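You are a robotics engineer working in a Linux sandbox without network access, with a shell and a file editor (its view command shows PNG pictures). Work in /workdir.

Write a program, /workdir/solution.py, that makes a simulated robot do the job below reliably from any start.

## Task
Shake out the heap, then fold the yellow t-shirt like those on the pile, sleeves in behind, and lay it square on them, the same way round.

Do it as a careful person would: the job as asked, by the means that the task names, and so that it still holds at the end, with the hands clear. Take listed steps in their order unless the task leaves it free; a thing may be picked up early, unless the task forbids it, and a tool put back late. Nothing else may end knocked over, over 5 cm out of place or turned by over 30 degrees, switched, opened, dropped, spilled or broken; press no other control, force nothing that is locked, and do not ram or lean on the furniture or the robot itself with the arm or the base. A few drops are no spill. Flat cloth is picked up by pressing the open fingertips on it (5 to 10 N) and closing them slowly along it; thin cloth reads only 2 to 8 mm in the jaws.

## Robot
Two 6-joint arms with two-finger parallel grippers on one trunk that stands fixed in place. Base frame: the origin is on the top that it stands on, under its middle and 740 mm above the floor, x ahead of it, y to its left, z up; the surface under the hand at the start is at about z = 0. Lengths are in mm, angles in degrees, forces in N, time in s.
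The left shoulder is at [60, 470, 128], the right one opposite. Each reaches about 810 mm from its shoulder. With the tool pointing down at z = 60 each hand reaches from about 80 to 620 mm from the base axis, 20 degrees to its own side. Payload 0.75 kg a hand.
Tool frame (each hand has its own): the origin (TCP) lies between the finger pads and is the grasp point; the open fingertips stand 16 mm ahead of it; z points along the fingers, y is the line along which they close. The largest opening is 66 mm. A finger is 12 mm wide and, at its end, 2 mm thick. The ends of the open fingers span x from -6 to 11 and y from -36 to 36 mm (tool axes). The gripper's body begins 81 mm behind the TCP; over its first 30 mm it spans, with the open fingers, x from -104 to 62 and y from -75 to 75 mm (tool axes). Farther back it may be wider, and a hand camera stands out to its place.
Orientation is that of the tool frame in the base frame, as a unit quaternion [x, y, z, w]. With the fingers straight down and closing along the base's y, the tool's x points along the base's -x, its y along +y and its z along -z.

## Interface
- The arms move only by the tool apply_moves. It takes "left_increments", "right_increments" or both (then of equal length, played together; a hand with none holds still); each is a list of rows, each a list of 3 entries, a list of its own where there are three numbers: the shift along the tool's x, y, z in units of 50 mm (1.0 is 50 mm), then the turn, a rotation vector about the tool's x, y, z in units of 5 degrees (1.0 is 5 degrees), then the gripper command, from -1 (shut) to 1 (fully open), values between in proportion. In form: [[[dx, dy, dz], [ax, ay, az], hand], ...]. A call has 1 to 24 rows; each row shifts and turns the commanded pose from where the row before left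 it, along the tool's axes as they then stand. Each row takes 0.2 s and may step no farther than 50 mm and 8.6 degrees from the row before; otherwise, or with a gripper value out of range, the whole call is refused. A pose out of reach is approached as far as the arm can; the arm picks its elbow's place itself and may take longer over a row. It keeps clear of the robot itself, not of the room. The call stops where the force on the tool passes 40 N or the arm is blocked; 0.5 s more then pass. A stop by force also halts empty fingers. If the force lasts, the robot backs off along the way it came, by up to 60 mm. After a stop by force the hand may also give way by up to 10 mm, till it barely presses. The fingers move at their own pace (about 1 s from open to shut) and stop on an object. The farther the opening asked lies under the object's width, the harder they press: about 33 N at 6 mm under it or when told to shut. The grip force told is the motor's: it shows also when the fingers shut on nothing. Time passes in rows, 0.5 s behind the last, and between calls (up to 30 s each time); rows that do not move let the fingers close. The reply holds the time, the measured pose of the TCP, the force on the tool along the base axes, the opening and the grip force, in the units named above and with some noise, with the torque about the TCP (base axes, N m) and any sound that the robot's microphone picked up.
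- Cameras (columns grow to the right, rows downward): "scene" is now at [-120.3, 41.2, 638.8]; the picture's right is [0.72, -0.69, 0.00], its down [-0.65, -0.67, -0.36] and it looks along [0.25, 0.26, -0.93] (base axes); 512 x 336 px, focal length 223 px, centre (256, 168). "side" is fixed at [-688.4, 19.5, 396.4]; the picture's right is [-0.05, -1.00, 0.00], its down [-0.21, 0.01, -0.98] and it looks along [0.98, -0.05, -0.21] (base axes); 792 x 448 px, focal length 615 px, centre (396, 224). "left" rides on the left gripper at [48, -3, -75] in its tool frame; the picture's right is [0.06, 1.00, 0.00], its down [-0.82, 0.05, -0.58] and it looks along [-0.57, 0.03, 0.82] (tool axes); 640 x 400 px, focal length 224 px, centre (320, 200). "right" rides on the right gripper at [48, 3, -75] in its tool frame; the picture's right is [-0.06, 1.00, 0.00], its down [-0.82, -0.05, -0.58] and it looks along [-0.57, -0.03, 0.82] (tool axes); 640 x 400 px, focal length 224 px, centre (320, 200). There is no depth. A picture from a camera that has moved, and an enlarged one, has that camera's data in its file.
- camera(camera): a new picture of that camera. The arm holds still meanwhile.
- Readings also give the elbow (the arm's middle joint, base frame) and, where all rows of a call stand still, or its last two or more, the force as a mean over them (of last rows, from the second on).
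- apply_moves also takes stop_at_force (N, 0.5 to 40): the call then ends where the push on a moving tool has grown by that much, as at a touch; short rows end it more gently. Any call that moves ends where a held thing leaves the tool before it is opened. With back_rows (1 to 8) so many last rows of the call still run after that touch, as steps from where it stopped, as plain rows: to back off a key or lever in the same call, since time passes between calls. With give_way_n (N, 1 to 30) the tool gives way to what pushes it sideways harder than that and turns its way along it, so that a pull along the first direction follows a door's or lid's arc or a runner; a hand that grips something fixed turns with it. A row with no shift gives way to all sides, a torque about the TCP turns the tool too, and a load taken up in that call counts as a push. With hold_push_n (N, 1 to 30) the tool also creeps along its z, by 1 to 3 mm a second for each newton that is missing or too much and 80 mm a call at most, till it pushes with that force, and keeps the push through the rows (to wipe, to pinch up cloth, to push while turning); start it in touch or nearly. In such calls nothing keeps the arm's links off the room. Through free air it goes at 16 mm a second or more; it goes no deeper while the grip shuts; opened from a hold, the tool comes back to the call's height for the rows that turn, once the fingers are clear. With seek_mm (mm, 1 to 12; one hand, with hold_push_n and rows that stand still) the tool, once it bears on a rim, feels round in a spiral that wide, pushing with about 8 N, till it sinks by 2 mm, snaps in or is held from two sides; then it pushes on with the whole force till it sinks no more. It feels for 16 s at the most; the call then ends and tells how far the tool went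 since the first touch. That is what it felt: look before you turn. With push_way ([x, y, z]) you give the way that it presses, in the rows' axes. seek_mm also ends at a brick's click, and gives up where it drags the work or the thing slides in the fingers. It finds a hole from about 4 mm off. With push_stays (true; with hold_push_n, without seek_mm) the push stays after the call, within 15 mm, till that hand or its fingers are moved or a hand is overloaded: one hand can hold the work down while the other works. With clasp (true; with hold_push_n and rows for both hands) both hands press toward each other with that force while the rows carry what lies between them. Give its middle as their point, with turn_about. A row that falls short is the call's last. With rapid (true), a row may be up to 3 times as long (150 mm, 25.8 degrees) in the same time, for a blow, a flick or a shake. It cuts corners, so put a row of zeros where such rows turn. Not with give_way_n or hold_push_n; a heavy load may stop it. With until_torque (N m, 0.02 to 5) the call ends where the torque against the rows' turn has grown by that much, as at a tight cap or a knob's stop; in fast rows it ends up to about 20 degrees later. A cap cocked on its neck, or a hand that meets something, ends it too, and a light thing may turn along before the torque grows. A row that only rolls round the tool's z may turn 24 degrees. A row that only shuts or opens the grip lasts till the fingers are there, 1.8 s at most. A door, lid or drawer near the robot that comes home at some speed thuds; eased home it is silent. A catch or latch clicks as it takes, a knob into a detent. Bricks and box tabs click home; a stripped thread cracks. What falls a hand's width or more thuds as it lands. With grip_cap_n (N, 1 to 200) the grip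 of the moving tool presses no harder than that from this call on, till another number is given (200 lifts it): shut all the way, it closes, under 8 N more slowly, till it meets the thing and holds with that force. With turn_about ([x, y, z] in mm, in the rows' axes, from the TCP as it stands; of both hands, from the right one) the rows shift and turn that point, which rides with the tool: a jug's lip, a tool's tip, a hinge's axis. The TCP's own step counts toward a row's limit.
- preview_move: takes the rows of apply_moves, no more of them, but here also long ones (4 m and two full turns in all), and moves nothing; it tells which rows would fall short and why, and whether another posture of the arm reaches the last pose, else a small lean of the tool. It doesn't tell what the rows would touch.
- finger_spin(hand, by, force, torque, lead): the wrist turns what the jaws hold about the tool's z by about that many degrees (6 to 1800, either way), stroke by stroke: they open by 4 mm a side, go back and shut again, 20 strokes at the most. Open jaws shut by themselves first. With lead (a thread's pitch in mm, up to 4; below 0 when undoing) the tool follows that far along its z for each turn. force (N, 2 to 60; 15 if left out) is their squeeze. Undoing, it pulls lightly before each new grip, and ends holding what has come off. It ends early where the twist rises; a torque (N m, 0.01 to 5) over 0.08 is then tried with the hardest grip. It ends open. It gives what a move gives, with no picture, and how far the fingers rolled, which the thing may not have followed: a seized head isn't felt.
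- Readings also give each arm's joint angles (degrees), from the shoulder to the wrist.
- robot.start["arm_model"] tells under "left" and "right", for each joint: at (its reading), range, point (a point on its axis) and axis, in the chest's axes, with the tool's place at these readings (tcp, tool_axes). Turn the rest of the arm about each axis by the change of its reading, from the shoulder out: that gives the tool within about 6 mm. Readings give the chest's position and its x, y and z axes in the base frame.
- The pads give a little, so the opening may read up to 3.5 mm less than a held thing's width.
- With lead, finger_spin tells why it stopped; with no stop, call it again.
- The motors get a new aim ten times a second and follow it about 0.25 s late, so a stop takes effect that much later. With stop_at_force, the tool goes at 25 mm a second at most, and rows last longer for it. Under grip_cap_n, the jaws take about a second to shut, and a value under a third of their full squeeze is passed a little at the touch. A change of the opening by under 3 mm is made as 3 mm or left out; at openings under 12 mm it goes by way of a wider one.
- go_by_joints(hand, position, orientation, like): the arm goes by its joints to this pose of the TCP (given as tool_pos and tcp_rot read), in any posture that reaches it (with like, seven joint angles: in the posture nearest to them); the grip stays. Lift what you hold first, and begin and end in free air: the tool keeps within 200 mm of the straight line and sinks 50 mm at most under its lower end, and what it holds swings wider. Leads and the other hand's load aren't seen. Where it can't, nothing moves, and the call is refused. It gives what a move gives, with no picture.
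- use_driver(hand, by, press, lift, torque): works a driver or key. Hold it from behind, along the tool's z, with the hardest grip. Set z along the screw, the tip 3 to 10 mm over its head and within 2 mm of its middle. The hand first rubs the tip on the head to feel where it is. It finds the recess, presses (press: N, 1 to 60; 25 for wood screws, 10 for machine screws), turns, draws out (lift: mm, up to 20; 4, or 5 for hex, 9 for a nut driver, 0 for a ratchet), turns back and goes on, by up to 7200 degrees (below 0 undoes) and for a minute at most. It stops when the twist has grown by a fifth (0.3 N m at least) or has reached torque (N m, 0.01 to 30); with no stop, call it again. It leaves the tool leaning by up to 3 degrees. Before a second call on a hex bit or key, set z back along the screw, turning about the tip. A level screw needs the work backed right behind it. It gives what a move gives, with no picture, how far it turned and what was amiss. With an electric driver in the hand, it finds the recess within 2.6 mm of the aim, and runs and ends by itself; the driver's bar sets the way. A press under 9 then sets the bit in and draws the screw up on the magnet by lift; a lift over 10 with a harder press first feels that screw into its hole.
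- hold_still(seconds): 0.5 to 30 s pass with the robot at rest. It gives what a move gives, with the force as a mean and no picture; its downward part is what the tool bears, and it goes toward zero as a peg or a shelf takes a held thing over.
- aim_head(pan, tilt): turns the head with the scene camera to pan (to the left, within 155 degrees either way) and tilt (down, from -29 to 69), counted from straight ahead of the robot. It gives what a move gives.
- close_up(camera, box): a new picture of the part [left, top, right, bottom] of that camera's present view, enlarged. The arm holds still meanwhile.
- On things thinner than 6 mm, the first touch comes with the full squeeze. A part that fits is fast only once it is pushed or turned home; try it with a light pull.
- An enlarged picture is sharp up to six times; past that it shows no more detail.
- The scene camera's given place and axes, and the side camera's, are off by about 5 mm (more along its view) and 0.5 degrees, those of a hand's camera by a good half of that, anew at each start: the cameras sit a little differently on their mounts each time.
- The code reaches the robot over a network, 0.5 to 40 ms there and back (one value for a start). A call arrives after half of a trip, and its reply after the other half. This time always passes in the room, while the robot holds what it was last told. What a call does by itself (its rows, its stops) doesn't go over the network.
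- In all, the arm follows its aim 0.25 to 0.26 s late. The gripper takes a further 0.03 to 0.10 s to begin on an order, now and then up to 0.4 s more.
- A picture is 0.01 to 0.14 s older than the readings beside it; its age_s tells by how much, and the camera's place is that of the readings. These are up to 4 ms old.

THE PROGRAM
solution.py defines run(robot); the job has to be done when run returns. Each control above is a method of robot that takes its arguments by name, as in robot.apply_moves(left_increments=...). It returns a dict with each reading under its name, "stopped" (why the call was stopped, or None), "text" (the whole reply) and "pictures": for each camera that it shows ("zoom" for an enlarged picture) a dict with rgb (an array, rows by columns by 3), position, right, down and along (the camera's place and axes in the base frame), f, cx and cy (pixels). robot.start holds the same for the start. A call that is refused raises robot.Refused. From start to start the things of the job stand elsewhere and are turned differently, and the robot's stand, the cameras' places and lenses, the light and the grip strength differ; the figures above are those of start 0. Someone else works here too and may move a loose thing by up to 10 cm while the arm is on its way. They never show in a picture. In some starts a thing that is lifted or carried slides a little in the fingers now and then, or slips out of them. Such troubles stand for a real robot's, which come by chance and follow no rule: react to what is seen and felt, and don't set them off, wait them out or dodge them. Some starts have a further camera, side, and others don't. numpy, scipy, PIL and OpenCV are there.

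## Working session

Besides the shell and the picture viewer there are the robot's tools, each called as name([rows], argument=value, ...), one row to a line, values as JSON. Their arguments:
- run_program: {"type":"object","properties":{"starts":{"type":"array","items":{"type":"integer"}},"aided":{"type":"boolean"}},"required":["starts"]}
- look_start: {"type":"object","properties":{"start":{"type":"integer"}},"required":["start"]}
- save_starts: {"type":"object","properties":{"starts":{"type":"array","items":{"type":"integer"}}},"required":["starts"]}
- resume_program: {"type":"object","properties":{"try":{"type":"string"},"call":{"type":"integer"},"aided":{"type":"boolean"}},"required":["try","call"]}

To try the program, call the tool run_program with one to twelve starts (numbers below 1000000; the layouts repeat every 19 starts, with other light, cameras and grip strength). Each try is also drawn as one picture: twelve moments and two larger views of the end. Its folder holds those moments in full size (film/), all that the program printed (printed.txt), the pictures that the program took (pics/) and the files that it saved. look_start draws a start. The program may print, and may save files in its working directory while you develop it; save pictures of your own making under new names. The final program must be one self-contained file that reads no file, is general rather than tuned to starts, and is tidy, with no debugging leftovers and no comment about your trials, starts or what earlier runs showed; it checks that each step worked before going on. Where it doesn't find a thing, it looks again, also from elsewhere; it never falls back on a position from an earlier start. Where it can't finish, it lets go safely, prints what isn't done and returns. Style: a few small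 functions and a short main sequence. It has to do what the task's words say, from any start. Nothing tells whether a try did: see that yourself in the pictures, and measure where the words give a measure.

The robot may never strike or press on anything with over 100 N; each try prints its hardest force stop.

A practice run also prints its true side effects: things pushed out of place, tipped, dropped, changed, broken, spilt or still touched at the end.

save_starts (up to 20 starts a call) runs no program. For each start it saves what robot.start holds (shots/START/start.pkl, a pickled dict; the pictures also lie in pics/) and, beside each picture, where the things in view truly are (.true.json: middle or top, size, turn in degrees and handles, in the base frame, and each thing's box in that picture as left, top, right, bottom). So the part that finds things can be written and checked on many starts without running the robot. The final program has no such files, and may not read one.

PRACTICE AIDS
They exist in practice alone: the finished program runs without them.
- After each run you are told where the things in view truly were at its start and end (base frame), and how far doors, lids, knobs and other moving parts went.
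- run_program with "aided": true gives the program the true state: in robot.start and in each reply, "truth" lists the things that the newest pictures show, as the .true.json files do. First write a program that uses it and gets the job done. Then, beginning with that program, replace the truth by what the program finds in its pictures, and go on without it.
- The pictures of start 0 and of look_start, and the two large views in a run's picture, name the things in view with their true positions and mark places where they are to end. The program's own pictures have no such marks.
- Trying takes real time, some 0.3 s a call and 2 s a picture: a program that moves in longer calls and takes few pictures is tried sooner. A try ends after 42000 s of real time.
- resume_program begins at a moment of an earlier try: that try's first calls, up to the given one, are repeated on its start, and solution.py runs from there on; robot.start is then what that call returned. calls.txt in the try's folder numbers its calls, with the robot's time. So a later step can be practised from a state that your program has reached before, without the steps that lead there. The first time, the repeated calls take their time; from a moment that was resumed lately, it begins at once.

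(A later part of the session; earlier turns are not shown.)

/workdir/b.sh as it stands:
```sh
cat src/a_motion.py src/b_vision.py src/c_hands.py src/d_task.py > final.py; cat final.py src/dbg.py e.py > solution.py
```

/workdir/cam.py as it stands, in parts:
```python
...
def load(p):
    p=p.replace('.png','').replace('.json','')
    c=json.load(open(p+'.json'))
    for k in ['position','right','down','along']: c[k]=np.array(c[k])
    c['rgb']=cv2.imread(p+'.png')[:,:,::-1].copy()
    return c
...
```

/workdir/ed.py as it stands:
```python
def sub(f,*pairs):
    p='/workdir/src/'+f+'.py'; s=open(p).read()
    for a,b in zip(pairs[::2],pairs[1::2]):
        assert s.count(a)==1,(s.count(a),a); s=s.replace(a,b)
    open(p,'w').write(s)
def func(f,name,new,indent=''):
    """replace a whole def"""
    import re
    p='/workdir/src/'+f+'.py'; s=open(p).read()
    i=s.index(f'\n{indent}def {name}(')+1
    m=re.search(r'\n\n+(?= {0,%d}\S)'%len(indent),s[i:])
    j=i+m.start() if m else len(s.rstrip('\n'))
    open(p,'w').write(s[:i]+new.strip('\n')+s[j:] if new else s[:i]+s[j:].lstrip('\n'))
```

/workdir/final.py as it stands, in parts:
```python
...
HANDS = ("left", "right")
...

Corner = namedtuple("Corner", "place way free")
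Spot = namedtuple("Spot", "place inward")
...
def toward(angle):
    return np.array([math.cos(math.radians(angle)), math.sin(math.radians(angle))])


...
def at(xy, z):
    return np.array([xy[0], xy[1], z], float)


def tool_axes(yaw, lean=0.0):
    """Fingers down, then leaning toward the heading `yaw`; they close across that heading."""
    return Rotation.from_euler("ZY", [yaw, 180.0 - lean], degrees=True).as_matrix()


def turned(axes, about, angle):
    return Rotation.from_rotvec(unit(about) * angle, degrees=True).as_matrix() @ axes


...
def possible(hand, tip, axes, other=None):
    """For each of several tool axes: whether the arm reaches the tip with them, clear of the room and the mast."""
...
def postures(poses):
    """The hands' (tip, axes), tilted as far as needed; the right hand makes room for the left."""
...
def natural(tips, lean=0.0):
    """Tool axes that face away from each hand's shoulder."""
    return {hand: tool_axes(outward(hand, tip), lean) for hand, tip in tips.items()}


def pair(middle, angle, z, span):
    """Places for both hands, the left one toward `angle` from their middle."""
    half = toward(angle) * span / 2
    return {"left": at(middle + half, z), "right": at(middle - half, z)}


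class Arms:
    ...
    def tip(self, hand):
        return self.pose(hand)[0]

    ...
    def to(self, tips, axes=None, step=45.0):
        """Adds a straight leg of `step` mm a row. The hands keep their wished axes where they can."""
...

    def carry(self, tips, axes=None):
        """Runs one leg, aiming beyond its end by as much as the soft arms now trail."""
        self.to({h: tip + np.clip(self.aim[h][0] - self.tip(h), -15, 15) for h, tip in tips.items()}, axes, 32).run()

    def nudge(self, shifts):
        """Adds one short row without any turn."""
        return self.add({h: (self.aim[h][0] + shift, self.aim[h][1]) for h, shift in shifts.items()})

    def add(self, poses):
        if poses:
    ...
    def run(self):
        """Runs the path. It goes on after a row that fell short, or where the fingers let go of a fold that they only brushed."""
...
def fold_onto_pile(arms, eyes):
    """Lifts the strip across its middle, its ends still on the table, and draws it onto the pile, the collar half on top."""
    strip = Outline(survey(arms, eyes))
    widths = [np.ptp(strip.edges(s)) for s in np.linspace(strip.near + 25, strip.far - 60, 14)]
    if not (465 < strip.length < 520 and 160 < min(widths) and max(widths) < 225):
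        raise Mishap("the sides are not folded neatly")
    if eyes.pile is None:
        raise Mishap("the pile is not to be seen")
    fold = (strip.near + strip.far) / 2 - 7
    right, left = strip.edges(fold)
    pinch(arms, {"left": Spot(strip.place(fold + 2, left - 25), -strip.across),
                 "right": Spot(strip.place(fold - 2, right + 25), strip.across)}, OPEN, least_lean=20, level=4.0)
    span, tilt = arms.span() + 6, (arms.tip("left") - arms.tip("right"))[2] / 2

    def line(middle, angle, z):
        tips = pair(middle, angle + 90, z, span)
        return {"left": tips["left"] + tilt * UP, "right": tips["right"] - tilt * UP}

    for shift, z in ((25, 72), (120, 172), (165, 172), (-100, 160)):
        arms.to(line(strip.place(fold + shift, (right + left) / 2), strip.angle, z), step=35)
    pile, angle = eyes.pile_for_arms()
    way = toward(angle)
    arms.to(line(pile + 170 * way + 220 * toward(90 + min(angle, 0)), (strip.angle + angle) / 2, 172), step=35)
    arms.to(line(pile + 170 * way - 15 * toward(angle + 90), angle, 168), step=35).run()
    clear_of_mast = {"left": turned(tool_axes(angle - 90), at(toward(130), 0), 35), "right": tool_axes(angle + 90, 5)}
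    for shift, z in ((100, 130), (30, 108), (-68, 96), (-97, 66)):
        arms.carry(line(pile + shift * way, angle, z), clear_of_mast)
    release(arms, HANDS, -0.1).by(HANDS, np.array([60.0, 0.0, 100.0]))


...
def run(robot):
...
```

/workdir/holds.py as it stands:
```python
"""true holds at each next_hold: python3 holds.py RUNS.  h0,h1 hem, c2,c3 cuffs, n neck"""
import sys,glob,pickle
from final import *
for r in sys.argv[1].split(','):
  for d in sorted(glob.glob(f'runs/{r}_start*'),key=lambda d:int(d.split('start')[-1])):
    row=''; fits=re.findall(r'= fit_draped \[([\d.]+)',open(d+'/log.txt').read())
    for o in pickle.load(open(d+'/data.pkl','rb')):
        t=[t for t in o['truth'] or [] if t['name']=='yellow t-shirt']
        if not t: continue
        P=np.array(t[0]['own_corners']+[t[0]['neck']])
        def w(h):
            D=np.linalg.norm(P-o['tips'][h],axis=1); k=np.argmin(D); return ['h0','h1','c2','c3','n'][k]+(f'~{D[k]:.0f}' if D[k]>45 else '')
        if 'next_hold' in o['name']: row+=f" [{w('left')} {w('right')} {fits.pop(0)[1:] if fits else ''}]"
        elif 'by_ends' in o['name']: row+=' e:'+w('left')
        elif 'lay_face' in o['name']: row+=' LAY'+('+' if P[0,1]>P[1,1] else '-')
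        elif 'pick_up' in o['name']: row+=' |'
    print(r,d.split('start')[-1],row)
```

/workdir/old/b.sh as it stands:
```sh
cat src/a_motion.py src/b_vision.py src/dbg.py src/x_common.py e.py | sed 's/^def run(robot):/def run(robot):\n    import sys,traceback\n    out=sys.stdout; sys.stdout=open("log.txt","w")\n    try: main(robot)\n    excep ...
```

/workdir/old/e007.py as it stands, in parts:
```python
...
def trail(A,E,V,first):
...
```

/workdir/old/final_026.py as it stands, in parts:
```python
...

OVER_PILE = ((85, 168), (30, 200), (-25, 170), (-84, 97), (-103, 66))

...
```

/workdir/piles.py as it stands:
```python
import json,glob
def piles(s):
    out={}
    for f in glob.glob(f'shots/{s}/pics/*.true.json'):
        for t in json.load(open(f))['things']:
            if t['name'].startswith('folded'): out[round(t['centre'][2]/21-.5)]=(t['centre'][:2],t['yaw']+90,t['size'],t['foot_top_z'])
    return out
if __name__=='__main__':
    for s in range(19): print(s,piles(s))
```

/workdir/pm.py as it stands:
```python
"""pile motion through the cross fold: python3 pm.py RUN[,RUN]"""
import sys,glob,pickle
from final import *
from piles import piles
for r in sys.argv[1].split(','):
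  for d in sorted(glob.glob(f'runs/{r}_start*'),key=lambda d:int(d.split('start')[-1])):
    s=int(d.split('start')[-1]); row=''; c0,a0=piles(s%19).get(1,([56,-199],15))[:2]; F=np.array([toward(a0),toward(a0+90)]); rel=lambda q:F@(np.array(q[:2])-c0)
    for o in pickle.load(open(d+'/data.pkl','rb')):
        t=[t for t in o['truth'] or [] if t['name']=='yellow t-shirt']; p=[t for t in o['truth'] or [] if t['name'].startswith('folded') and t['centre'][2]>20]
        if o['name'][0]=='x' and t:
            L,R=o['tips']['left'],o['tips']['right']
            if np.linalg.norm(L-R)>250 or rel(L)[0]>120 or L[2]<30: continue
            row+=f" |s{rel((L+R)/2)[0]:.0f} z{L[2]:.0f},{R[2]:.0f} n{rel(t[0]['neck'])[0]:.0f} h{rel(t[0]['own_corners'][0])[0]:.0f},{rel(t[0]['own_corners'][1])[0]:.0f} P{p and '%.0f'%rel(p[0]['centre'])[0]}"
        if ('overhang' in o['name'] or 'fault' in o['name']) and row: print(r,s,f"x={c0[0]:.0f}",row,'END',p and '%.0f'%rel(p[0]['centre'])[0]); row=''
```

View /workdir/v/a.png

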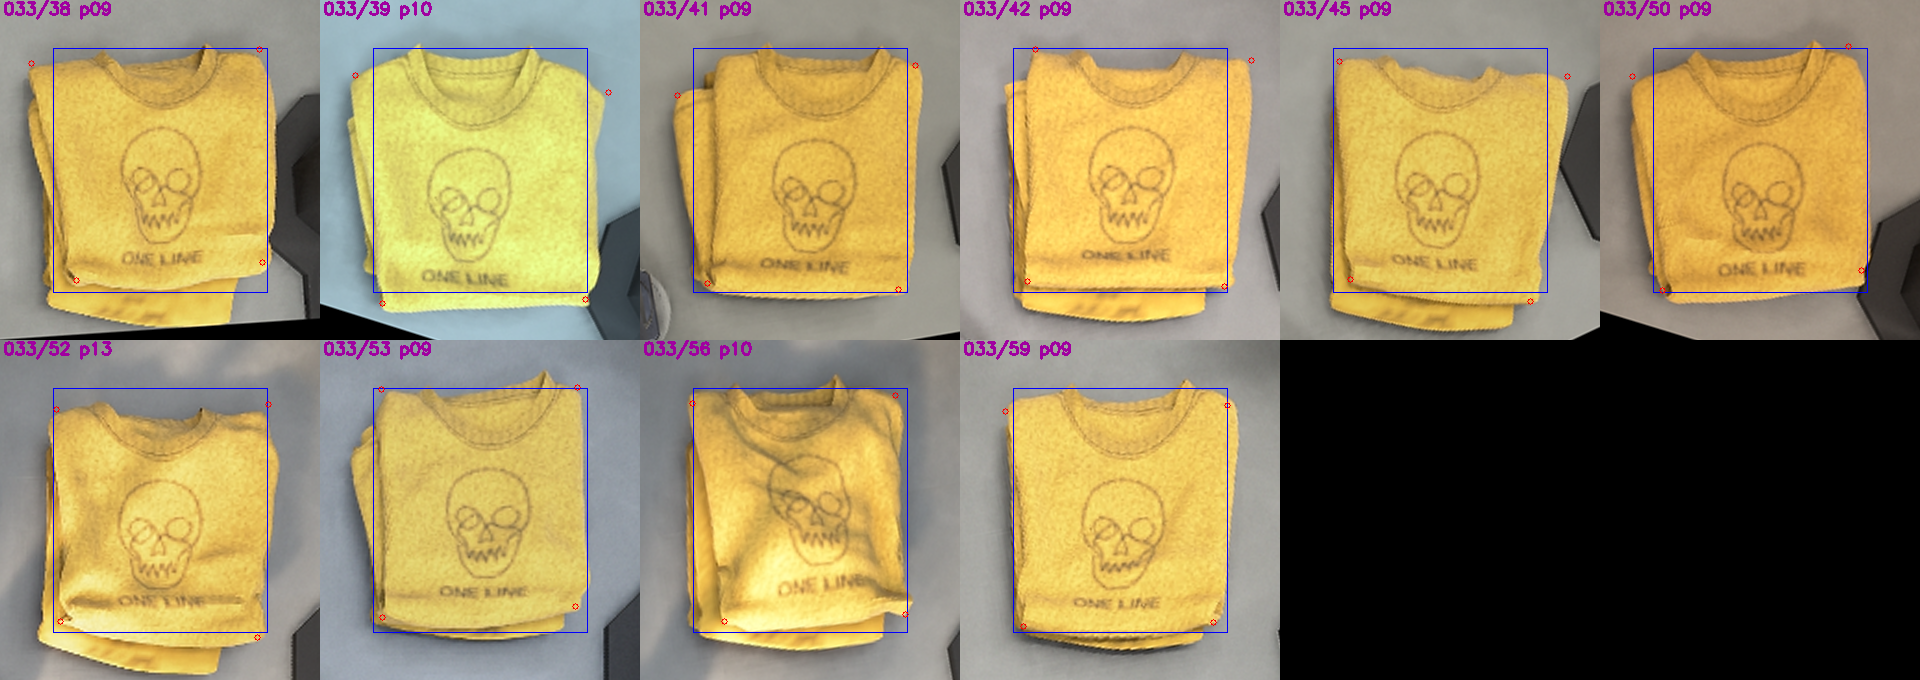

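```bash
cd /workdir && python3 pm.py 033; python3 lays.py 033; grep -n -B6 -A3 -m1 '!! short' runs/033_start93/log.txt | cut -c1-230; grep -E 'This att|STOP' runs/033_start93/log.txt runs/033_start47/log.txt | cut -c1-260; python3 holds.py 033 | grep -E ' (45|47|52|93) '
```

```text
033 38 x=76  |s101 z129,134 n272 h207,237 P0 |s32 z106,113 n237 h188,207 P0 |s-66 z68,96 n140 h113,132 P-26 |s-94 z57,74 n127 h98,113 P-29 END -29
033 39 x=97  |s95 z137,128 n270 h217,208 P0 |s32 z114,102 n229 h182,190 P0 |s-69 z95,94 n133 h95,105 P-1 |s-99 z71,66 n117 h76,83 P-1 END -1
033 41 x=105  |s98 z135,135 n257 h199,226 P0 |s27 z85,106 n224 h187,195 P0 |s-68 z82,96 n134 h103,118 P0 |s-98 z57,67 n119 h88,96 P0 END 0
033 42 x=161  |s104 z135,130 n254 h196,227 P0 |s35 z109,108 n231 h193,198 P0 |s-66 z76,98 n135 h117,119 P-5 |s-92 z64,65 n121 h99,101 P-22 END -22
033 45 x=134  |s104 z106,136 n248 h168,225 P0 |s33 z87,107 n227 h164,191 P0 |s-63 z75,99 n127 h119,109 P-27 |s-94 z59,69 n111 h104,85 P-31 END -32
033 50 x=99  |s100 z131,137 n255 h214,221 P0 |s37 z105,111 n223 h187,202 P0 |s-63 z96,97 n132 h103,139 P-1 |s-93 z64,69 n119 h88,125 P-1 END -1
033 52 x=208  |s99 z132,134 n243 h193,208 P0 |s32 z112,111 n215 h188,176 P0 |s-69 z69,98 n124 h114,91 P-27 |s-96 z53,71 n108 h97,71 P-32 END -32
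033 53 x=201  |s107 z133,136 n261 h217,189 P0 |s36 z104,113 n228 h195,179 P0 |s-63 z69,101 n145 h118,140 P0 |s-91 z57,73 n130 h100,125 P0 END 0
033 56 x=248  |s94 z100,138 n258 h186,178 P0 |s25 z82,118 n237 h180,166 P0 |s-72 z76,104 n136 h114,104 P-11 |s-100 z52,78 n130 h93,84 P-11 END -11
033 59 x=236  |s103 z127,133 n247 h198,166 P0 |s35 z101,107 n220 h195,171 P0 |s-63 z78,97 n135 h122,125 P-9 |s-93 z59,68 n116 h102,104 P-9 END -9
033  38 p06 a=  1 w 344-352 L=474 sl -218,234 col  -2 res 2.3 ink 0.68 print   2 true  -5 open 0.93 | strip w 200,198,198,200,198 print   7 neck -10 top 26
033  39 p07 a= -0 w 336-350 L=478 sl -207,218 col  -2 res 2.5 ink 0.72 print   5 true  -6 open 0.90 | strip w 200,206,206,202,206 print  19 neck  11 top 30
033  41 p06 a= -1 w 346-352 L=468 sl -212,233 col   0 res 1.9 ink 0.77 print   1 true   0 open 0.92 | strip w 202,200,196,192,190 print   4 neck  -7 top 24
033  42 p06 a=  1 w 348-354 L=478 sl -215,229 col   2 res 2.2 ink 0.77 print   3 true   2 open 0.94 | strip w 206,206,204,202,202 print   2 neck  -2 top 23
033  45 p06 a=  2 w 344-356 L=477 sl -222,210 col   2 res 2.0 ink 0.72 print   3 true   8 open 0.91 | strip w 202,200,196,194,196 print  10 neck  13 top 26
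033  47 p14 a= -1 w 326-350 L=470 sl -215,210 col  18 res 2.5 ink 0.72 print  -1 true  16 open 0.89
033  47 p17 a= -1 w 342-356 L=474 sl -220,224 col   8 res 2.4 ink 0.73 print   1 true   6 open 0.93
033  50 p06 a=  2 w 340-347 L=465 sl -213,215 col   2 res 2.1 ink 0.70 print   4 true  -1 open 0.90 | strip w 206,204,198,194,194 print   2 neck -16 top 25
033  52 p09 a=  0 w 338-348 L=474 sl -235,212 col  -8 res 2.5 ink 0.75 print  -3 true  -5 open 0.91 | strip w 214,202,194,192,194 print   3 neck   4 top 23
033  53 p06 a=  2 w 342-348 L=465 sl -212,224 col   6 res 2.0 ink 0.70 print   2 true   1 open 0.92 | strip w 196,198,192,190,186 print  -4 neck -11 top 24
033  56 p06 a=  1 w 342-354 L=474 sl -225,216 col  10 res 2.8 ink 0.77 print  -0 true   6 open 0.91 | strip w 176,184,186,188,180 print   1 neck  -7 top 31
033  59 p06 a=  2 w 338-347 L=475 sl -219,213 col  -2 res 2.4 ink 0.70 print   3 true  -6 open 0.91 | strip w 202,200,192,190,188 print   0 neck -14 top 23
033  93 p06 a=  6 w 296-330 L=451 sl -179,189 col   4 res 5.3 ink 0.50 print  29 true  39 open 0.80
033  93 p17 a=  4 w 338-347 L=458 sl -210,227 col  -6 res 2.0 ink 0.68 print  -2 true  -6 open 0.90
69-      lay_face_up t=117.3 real=3132 | l (312,110,-2) e(0,4,0) ln=1 F(-4,8,17) w=1.6 g=24 | r (595,-116,19) e(-4,1,-11) ln=17 F(-1,0,2) w=2.5 g=9
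70-> drape t= 117.3
71-  !! no posture left (150,300,505)
72-  !! no posture left (150,300,505)
73-      drape t=122.8 real=3278 | l (206,304,502) e(6,-2,-5) ln=38 F(4,-2,9) w=1.6 g=24 | r (206,-53,493) e(5,11,-14) ln=47 F(4,7,7) w=2.5 g=8
74-      drape t=124.1 real=3304 | l (165,301,502) e(0,0,0) ln=33 F(-3,2,-11) w=1.6 g=24 | r (169,-58,490) e(5,10,-15) ln=44 F(0,0,-5) w=2.5 g=9
75:  !! short n: row 4 (row 4: joint 5 at its end (1 is at the shoulder); short by 2.0 mm and 3.0 degrees)
76-      drape t=124.8 real=3319 | l (164,300,502) e(0,0,0) ln=32 F(-3,3,-11) w=1.6 g=24 | r (166,-59,491) e(4,10,-14) ln=44 F(3,5,3) w=2.5 g=8
77-  !! short n: row 1 (row 1: joint 5 at its end (1 is at the shoulder); short by 4.0 mm and 5.0 degrees)
78-      drape t=125.5 real=3336 | l (163,300,501) e(0,0,0) ln=32 F(-1,2,-10) w=1.6 g=24 | r (166,-59,491) e(5,10,-14) ln=44 F(5,8,8) w=2.5 g=9
runs/033_start93/log.txt:This attempt failed: the way is out of reach.
runs/033_start93/log.txt:      pick_up t=162.7 real=3814 | l (190,165,-2) e(0,0,0) ln=2 F(0,-1,1) w=1.8 g=24 | r (329,-400,183) e(0,0,-2) ln=1 F(-2,0,-3) w=65.5 g=0 STOP stopped in row 5 (left hand): the force on the tool passed its limit a
runs/033_start47/log.txt:      lay_out t=86.2 real=2411 | l (461,275,507) e(0,0,0) ln=88 F(6,-3,2) w=4.2 g=25 | r (459,-31,499) e(0,0,0) ln=89 F(9,7,4) w=0.0 g=19 STOP stopped in row 23 (right hand): the held thing left the tool; the comm
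runs/033_start47/log.txt:This attempt failed: the shirt slipped out of the fingers.
033 45  | e:h1~132 e:c3 [c3 c2 .93] LAY+ | e:n~181 e:c2 [c2 c3 .67] e:h1 [h1 c3 .97] [c2 c3 .96] LAY- e:c3 [c3 h1 .95] [c3 c2 .92]
033 47  | e:h1~96 e:c3~53 [c3 h1 .95] [c3 c2 .92] | e:c2 [c2 c3 .95] LAY- e:c3 [c3~45 h1 .94] [c3 c2 .91] LAY+ e:c3~59 [c3~58 c2 .94] LAY+
033 52  | e:h1~108 e:c3~50 [c3 h1 .82] e:h0 [h0 c2 .93] [c3 c2 .91] LAY+ | e:h1 e:n [n h0~148 .82] e:h0~127 e:c2 [c2~59 h0 .89]
033 93  | e:h1~111 e:c3 [c3 c2 .93] LAY+ e:c3 [c3 h1 .92] | e:h0 e:c2 [c2 c3 .93] LAY- e:c3 [c3 h1 .96] [c3 c2 .96] LAY+
```

```bash
cd /workdir && python3 - <<'EOF'
import glob,re
for f in sorted(glob.glob('runs/027_start*/log.txt')+glob.glob('runs/026_start*/log.txt')+['runs/029_start40/log.txt']):
    row=''
    for l in open(f):
        m=re.search(r'(fold_onto_pile| ) t=\S+ real=\S+ \| l \((\S+),(\S+),(\S+)\) e\((\S+),(\S+),(\S+)\) ln=(\d+) F\((\S+),(\S+),(\S+)\) w=(\S+)',l)
        if m and float(m[4])>40 and float(m[12])<15: row+=f' {float(m[4]):4.0f}/{m[7]:>3}/F{m[10]:<3}'
        elif row: print(f[5:16],row); row=''
EOF
python3 tr.py 033 x
```

```text
026_start10   159/-10/F14   158/-11/F20   162/ -8/F5    158/-17/F11   145/-17/F-12   79/-24/F-17   70/ -8/F-7 
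026_start10   159/-10/F14   157/-11/F20   167/ -9/F-5   173/-33/F-16  171/-11/F21   100/ -5/F7     61/ -8/F-8 
026_start12   163/ -7/F15   166/ -9/F16   198/ -9/F12   173/ -6/F-2    98/ -4/F-3    65/ -4/F-3 
026_start13   162/ -8/F14   160/ -9/F21   159/-10/F21   147/-31/F-25  132/-31/F-22   76/-29/F-18   71/ -7/F-5 
026_start14   161/-11/F9    160/-11/F17   170/ -9/F16   172/-37/F-4   157/-27/F-2    85/-26/F-17   65/-16/F-10
026_start15   161/ -8/F12   160/-10/F2    161/ -9/F9    143/-34/F-21  152/-10/F17    69/-31/F-19   56/-22/F-15
026_start16   162/ -8/F2    157/-13/F15   162/-18/F0    176/-37/F-3   165/-18/F7     79/-31/F-17   57/-22/F-11
026_start21   167/ -5/F-2   160/-13/F18   135/-42/F-21  149/-37/F-2   159/ -7/F4     72/-29/F-15   58/-24/F-19
026_start21   165/ -8/F13   161/-13/F17   162/-21/F12   181/-35/F-13  165/-22/F0     82/-31/F-19   58/-24/F-17
026_start26   162/ -7/F5    155/-15/F18   142/-33/F5    146/-37/F-15  134/-28/F-8    74/-30/F-18   58/-20/F-17
026_start28   169/ -7/F14   168/ -9/F22   162/-14/F17   156/-33/F-9   138/-32/F-18   84/-28/F-23   61/-24/F-21
026_start36   154/ -7/F12   153/ -9/F16   148/-13/F-8   162/-10/F15   145/ -5/F0     78/ -9/F12    55/-11/F18 
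026_start36   154/ -7/F12   154/ -8/F15   157/ -8/F-5   160/-38/F-13  164/-10/F16    85/-12/F18    56/-11/F18 
026_start6/   161/ -9/F12   158/-12/F18   165/-14/F18   180/-32/F-22  174/ -9/F21    77/-28/F-20   62/-17/F-15
027_start19   162/ -7/F11   159/ -9/F20   139/-35/F-24  166/-40/F-3   169/ -8/F17    98/ -3/F-4    63/ -2/F-4 
027_start19   163/ -6/F12   160/ -9/F20   150/-25/F-18  173/-34/F-19  160/-17/F1     98/-11/F-7    62/-12/F-10
027_start30   164/ -9/F10   163/-10/F13   173/ -7/F0    193/-10/F18   172/ -5/F-2    97/ -5/F-3    66/ -7/F-3 
027_start31   162/ -8/F10   162/ -8/F15   166/ -8/F5    191/-10/F19   167/ -7/F3     95/ -6/F-4    64/ -6/F-3 
027_start32   162/ -8/F12   161/ -9/F21   167/ -8/F-6   168/-33/F-9   147/-31/F-21   81/-27/F-17   67/-12/F-8 
027_start33   164/ -8/F8    161/-10/F16   153/-25/F-13  171/-38/F-2   172/ -7/F6     73/-31/F-11   59/-22/F-12
027_start34   163/ -7/F10   159/-11/F17   168/ -9/F8    191/-11/F17   168/ -7/F16    86/-16/F-11   56/-23/F-17
027_start37   159/ -7/F11   152/-14/F14   138/-39/F-11  164/-40/F0    159/-15/F14   100/ -5/F3     54/-11/F-14
027_start40   166/ -7/F11   160/-13/F18   146/-37/F3    170/-41/F-2   159/-22/F-6    82/-30/F-12   61/-22/F-16
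027_start55   155/ -6/F9    155/ -7/F14   159/ -7/F10   156/-36/F-3   161/ -9/F16    85/-11/F16    57/-10/F15 
029_start40   158/-45/F-4 
029_start40   194/-45/F-2 
029_start40   218/-37/F-18
029_start40   200/-29/F0  
029_start40   174/-10/F12 
029_start40    95/-11/F-4 
029_start40    58/-20/F-12
38 a=-4  |168 n26 h75,-6 |170 n19 h71,-12 |98 n-5 h55,-38 |29 n-9 h55,-43 |-69 n5 h69,-33 |-97 n-4 h63,-41
39 a=17  |191 n36 h67,-8 |173 n43 h72,-5 |96 n19 h58,-25 |33 n14 h60,-39 |-68 n8 h59,-51 |-97 n5 h56,-56
41 a=-10  |165 n39 h94,5 |166 n31 h89,-3 |96 n3 h77,-24 |25 n-29 h62,-49 |-71 n-16 h80,-36 |-101 n-26 h73,-46
42 a=-14  |176 n76 h105,27 |176 n52 h99,6 |108 n24 h85,-20 |39 n-4 h68,-46 |-62 n-12 h56,-64 |-88 n-12 h56,-64
45 a=-25  |169 n87 h51,25 |168 n50 h55,-16 |103 n30 h39,-46 |33 n14 h37,-63 |-64 n17 h49,-68 |-95 n8 h41,-76
50 a=17  |195 n9 h61,-10 |176 n11 h63,-7 |98 n1 h57,-27 |35 n-4 h58,-42 |-64 n2 h72,-65 |-94 n-1 h71,-68
52 a=0  |172 n67 h88,-22 |174 n58 h81,-32 |101 n39 h71,-54 |34 n14 h57,-70 |-67 n6 h47,-87 |-94 n3 h46,-88
53 a=0  |173 n34 h77,24 |172 n22 h69,18 |104 n-4 h54,3 |34 n-19 h47,-9 |-66 n-12 h58,-37 |-93 n-10 h60,-36
56 a=-10  |172 n89 h59,31 |173 n69 h63,33 |104 n39 h48,17 |34 n6 h30,-2 |-63 n18 h37,-1 |-91 n26 h45,5
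59 a=-11  |168 n57 h77,-7 |171 n51 h91,19 |101 n19 h77,5 |33 n-2 h64,-17 |-66 n-9 h41,-65 |-96 n-8 h42,-65
```

```bash
cd /workdir && cat > /tmp/p7.py <<'EOF'
from ed import *
func('a_motion','carry','''
    def carry(self, tips, axes=None):
        """Goes there in short legs, each aimed beyond its end by as much as the soft arms then trail."""
        start = {h: self.tip(h) for h in tips}
        count = math.ceil(max(np.linalg.norm(tips[h] - start[h]) for h in tips) / 36)
        for part in np.arange(1, count + 1) / count:
            lag = {h: np.clip(self.aim[h][0] - self.tip(h), -15, (15, 15, 45)) for h in tips}
            self.to({h: start[h] + part * (tips[h] - start[h]) + lag[h] for h in tips}, axes, 40).run()
''','    ')
sub('d_task','((100, 130), (30, 108), (-68, 96), (-97, 66))','OVER_PILE','left - 25)','left - INSET)','right + 25)','right + INSET)')
sub('a_motion','Corner = namedtuple','INSET = 25\nOVER_PILE = ((125, 208), (70, 214), (25, 196), (-25, 158), (-78, 96), (-95, 66))\nCorner = namedtuple')
EOF
PYTHONPATH=. python3 /tmp/p7.py; : > e.py; sh b.sh; python3 - <<'EOF'
from final import *
for x,y in ((150,115),(180,100),(200,100),(200,80),(220,100)):
    row=''
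    for span in (250,300,350,400):
        T=pair(np.array([x,y]),90,505,span); N=natural(T); P=postures({h:(T[h],N[h]) for h in HANDS})
        row+=' | '+' '.join(f"{possible(h,P[h][0],P[h][1][None])[0]:d}/{np.degrees(np.arccos(-P[h][1][2,2])):.0f}" for h in HANDS)
    print(x,y,row)
from piles import piles
for span in (153,123,103):
    row=''
    for k in range(19):
        c,a=piles(k).get(1,([56,-199],15))[:2]; ax={"left": turned(tool_axes(a - 90), at(toward(130), 0), 35), "right": tool_axes(a + 90, 5)}; ok=''; m=0
        for s,z in OVER_PILE:
            T=pair(c+s*toward(a),a+90,z,span); P=postures({h:(T[h],ax[h]) for h in HANDS})
            ok+='' if possible('left',P['left'][0],P['left'][1][None])[0] else 'L'; ok+='' if possible('right',P['right'][0],P['right'][1][None],P['left'])[0] else 'R'
            m=max(m,np.degrees(np.arccos(-P['right'][1][2,2])))
        row+=f' {k}:{m:.0f}{ok}'
    print(span,row)
EOF
grep -E "^(6[5-9]|7[0-9]) " runs/027_start40/calls.txt | tr '\n' ';'; echo; grep -E "^(6[5-9]|7[0-9]) " runs/033_start41/calls.txt | tr '\n' ';'; python3 -c "
import pickle
for s in (41,):
    D=pickle.load(open(f'/workdir/runs/033_start{s}/data.pkl','rb')); o=[o for o in D if 'fold_onto' in o['name']][0]; print(s,o['pile'],o['offset'])"
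```

```text
150 115  | 1/30 1/51 | 1/42 1/48 | 1/51 1/45 | 0/0 1/42
180 100  | 1/30 1/51 | 1/30 1/48 | 1/36 1/45 | 1/39 1/42
200 100  | 1/30 1/51 | 1/30 1/48 | 1/33 1/45 | 1/36 1/42
200 80  | 1/33 1/48 | 1/30 1/45 | 1/30 1/42 | 1/33 1/39
220 100  | 1/33 1/54 | 1/30 1/51 | 1/30 1/48 | 1/33 1/45
153  0:6 1:5 2:6 3:6 4:6 5:5 6:6 7:8 8:5 9:6 10:6 11:5 12:5 13:6 14:6 15:6 16:6 17:5 18:6
123  0:8 1:11 2:11 3:13 4:13 5:6 6:11 7:17 8:6 9:8 10:8 11:8 12:11 13:8 14:8 15:8 16:10 17:5 18:8
103  0:11 1:20 2:20 3:23 4:20 5:14 6:17 7:20 8:11 9:12 10:14 11:16 12:20 13:13 14:11 15:14 16:14 17:8 18:17
65 85.0 s apply_moves;66 86.7 s apply_moves;67 91.4 s apply_moves;68 94.6 s apply_moves;69 94.6 s close_up;70 94.6 s close_up;71 94.6 s close_up;72 94.6 s close_up;73 94.6 s close_up;74 94.8 s camera;75 99.3 s apply_moves;76 99.3 s close_up;77 99.3 s close_up;78 99.3 s close_up;79 99.3 s close_up;
65 84.1 s apply_moves;66 85.8 s apply_moves;67 90.4 s apply_moves;68 93.5 s apply_moves;69 93.5 s close_up;70 93.5 s close_up;71 93.5 s close_up;72 93.5 s close_up;73 93.5 s close_up;74 93.7 s camera;75 98.0 s apply_moves;76 98.0 s close_up;77 98.0 s close_up;78 98.0 s close_up;79 98.0 s close_up;41 (array([ 106.23942753, -204.51746169]), -9.68878173828125) [ 9.1725898  -7.58713051  0.        ]
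```

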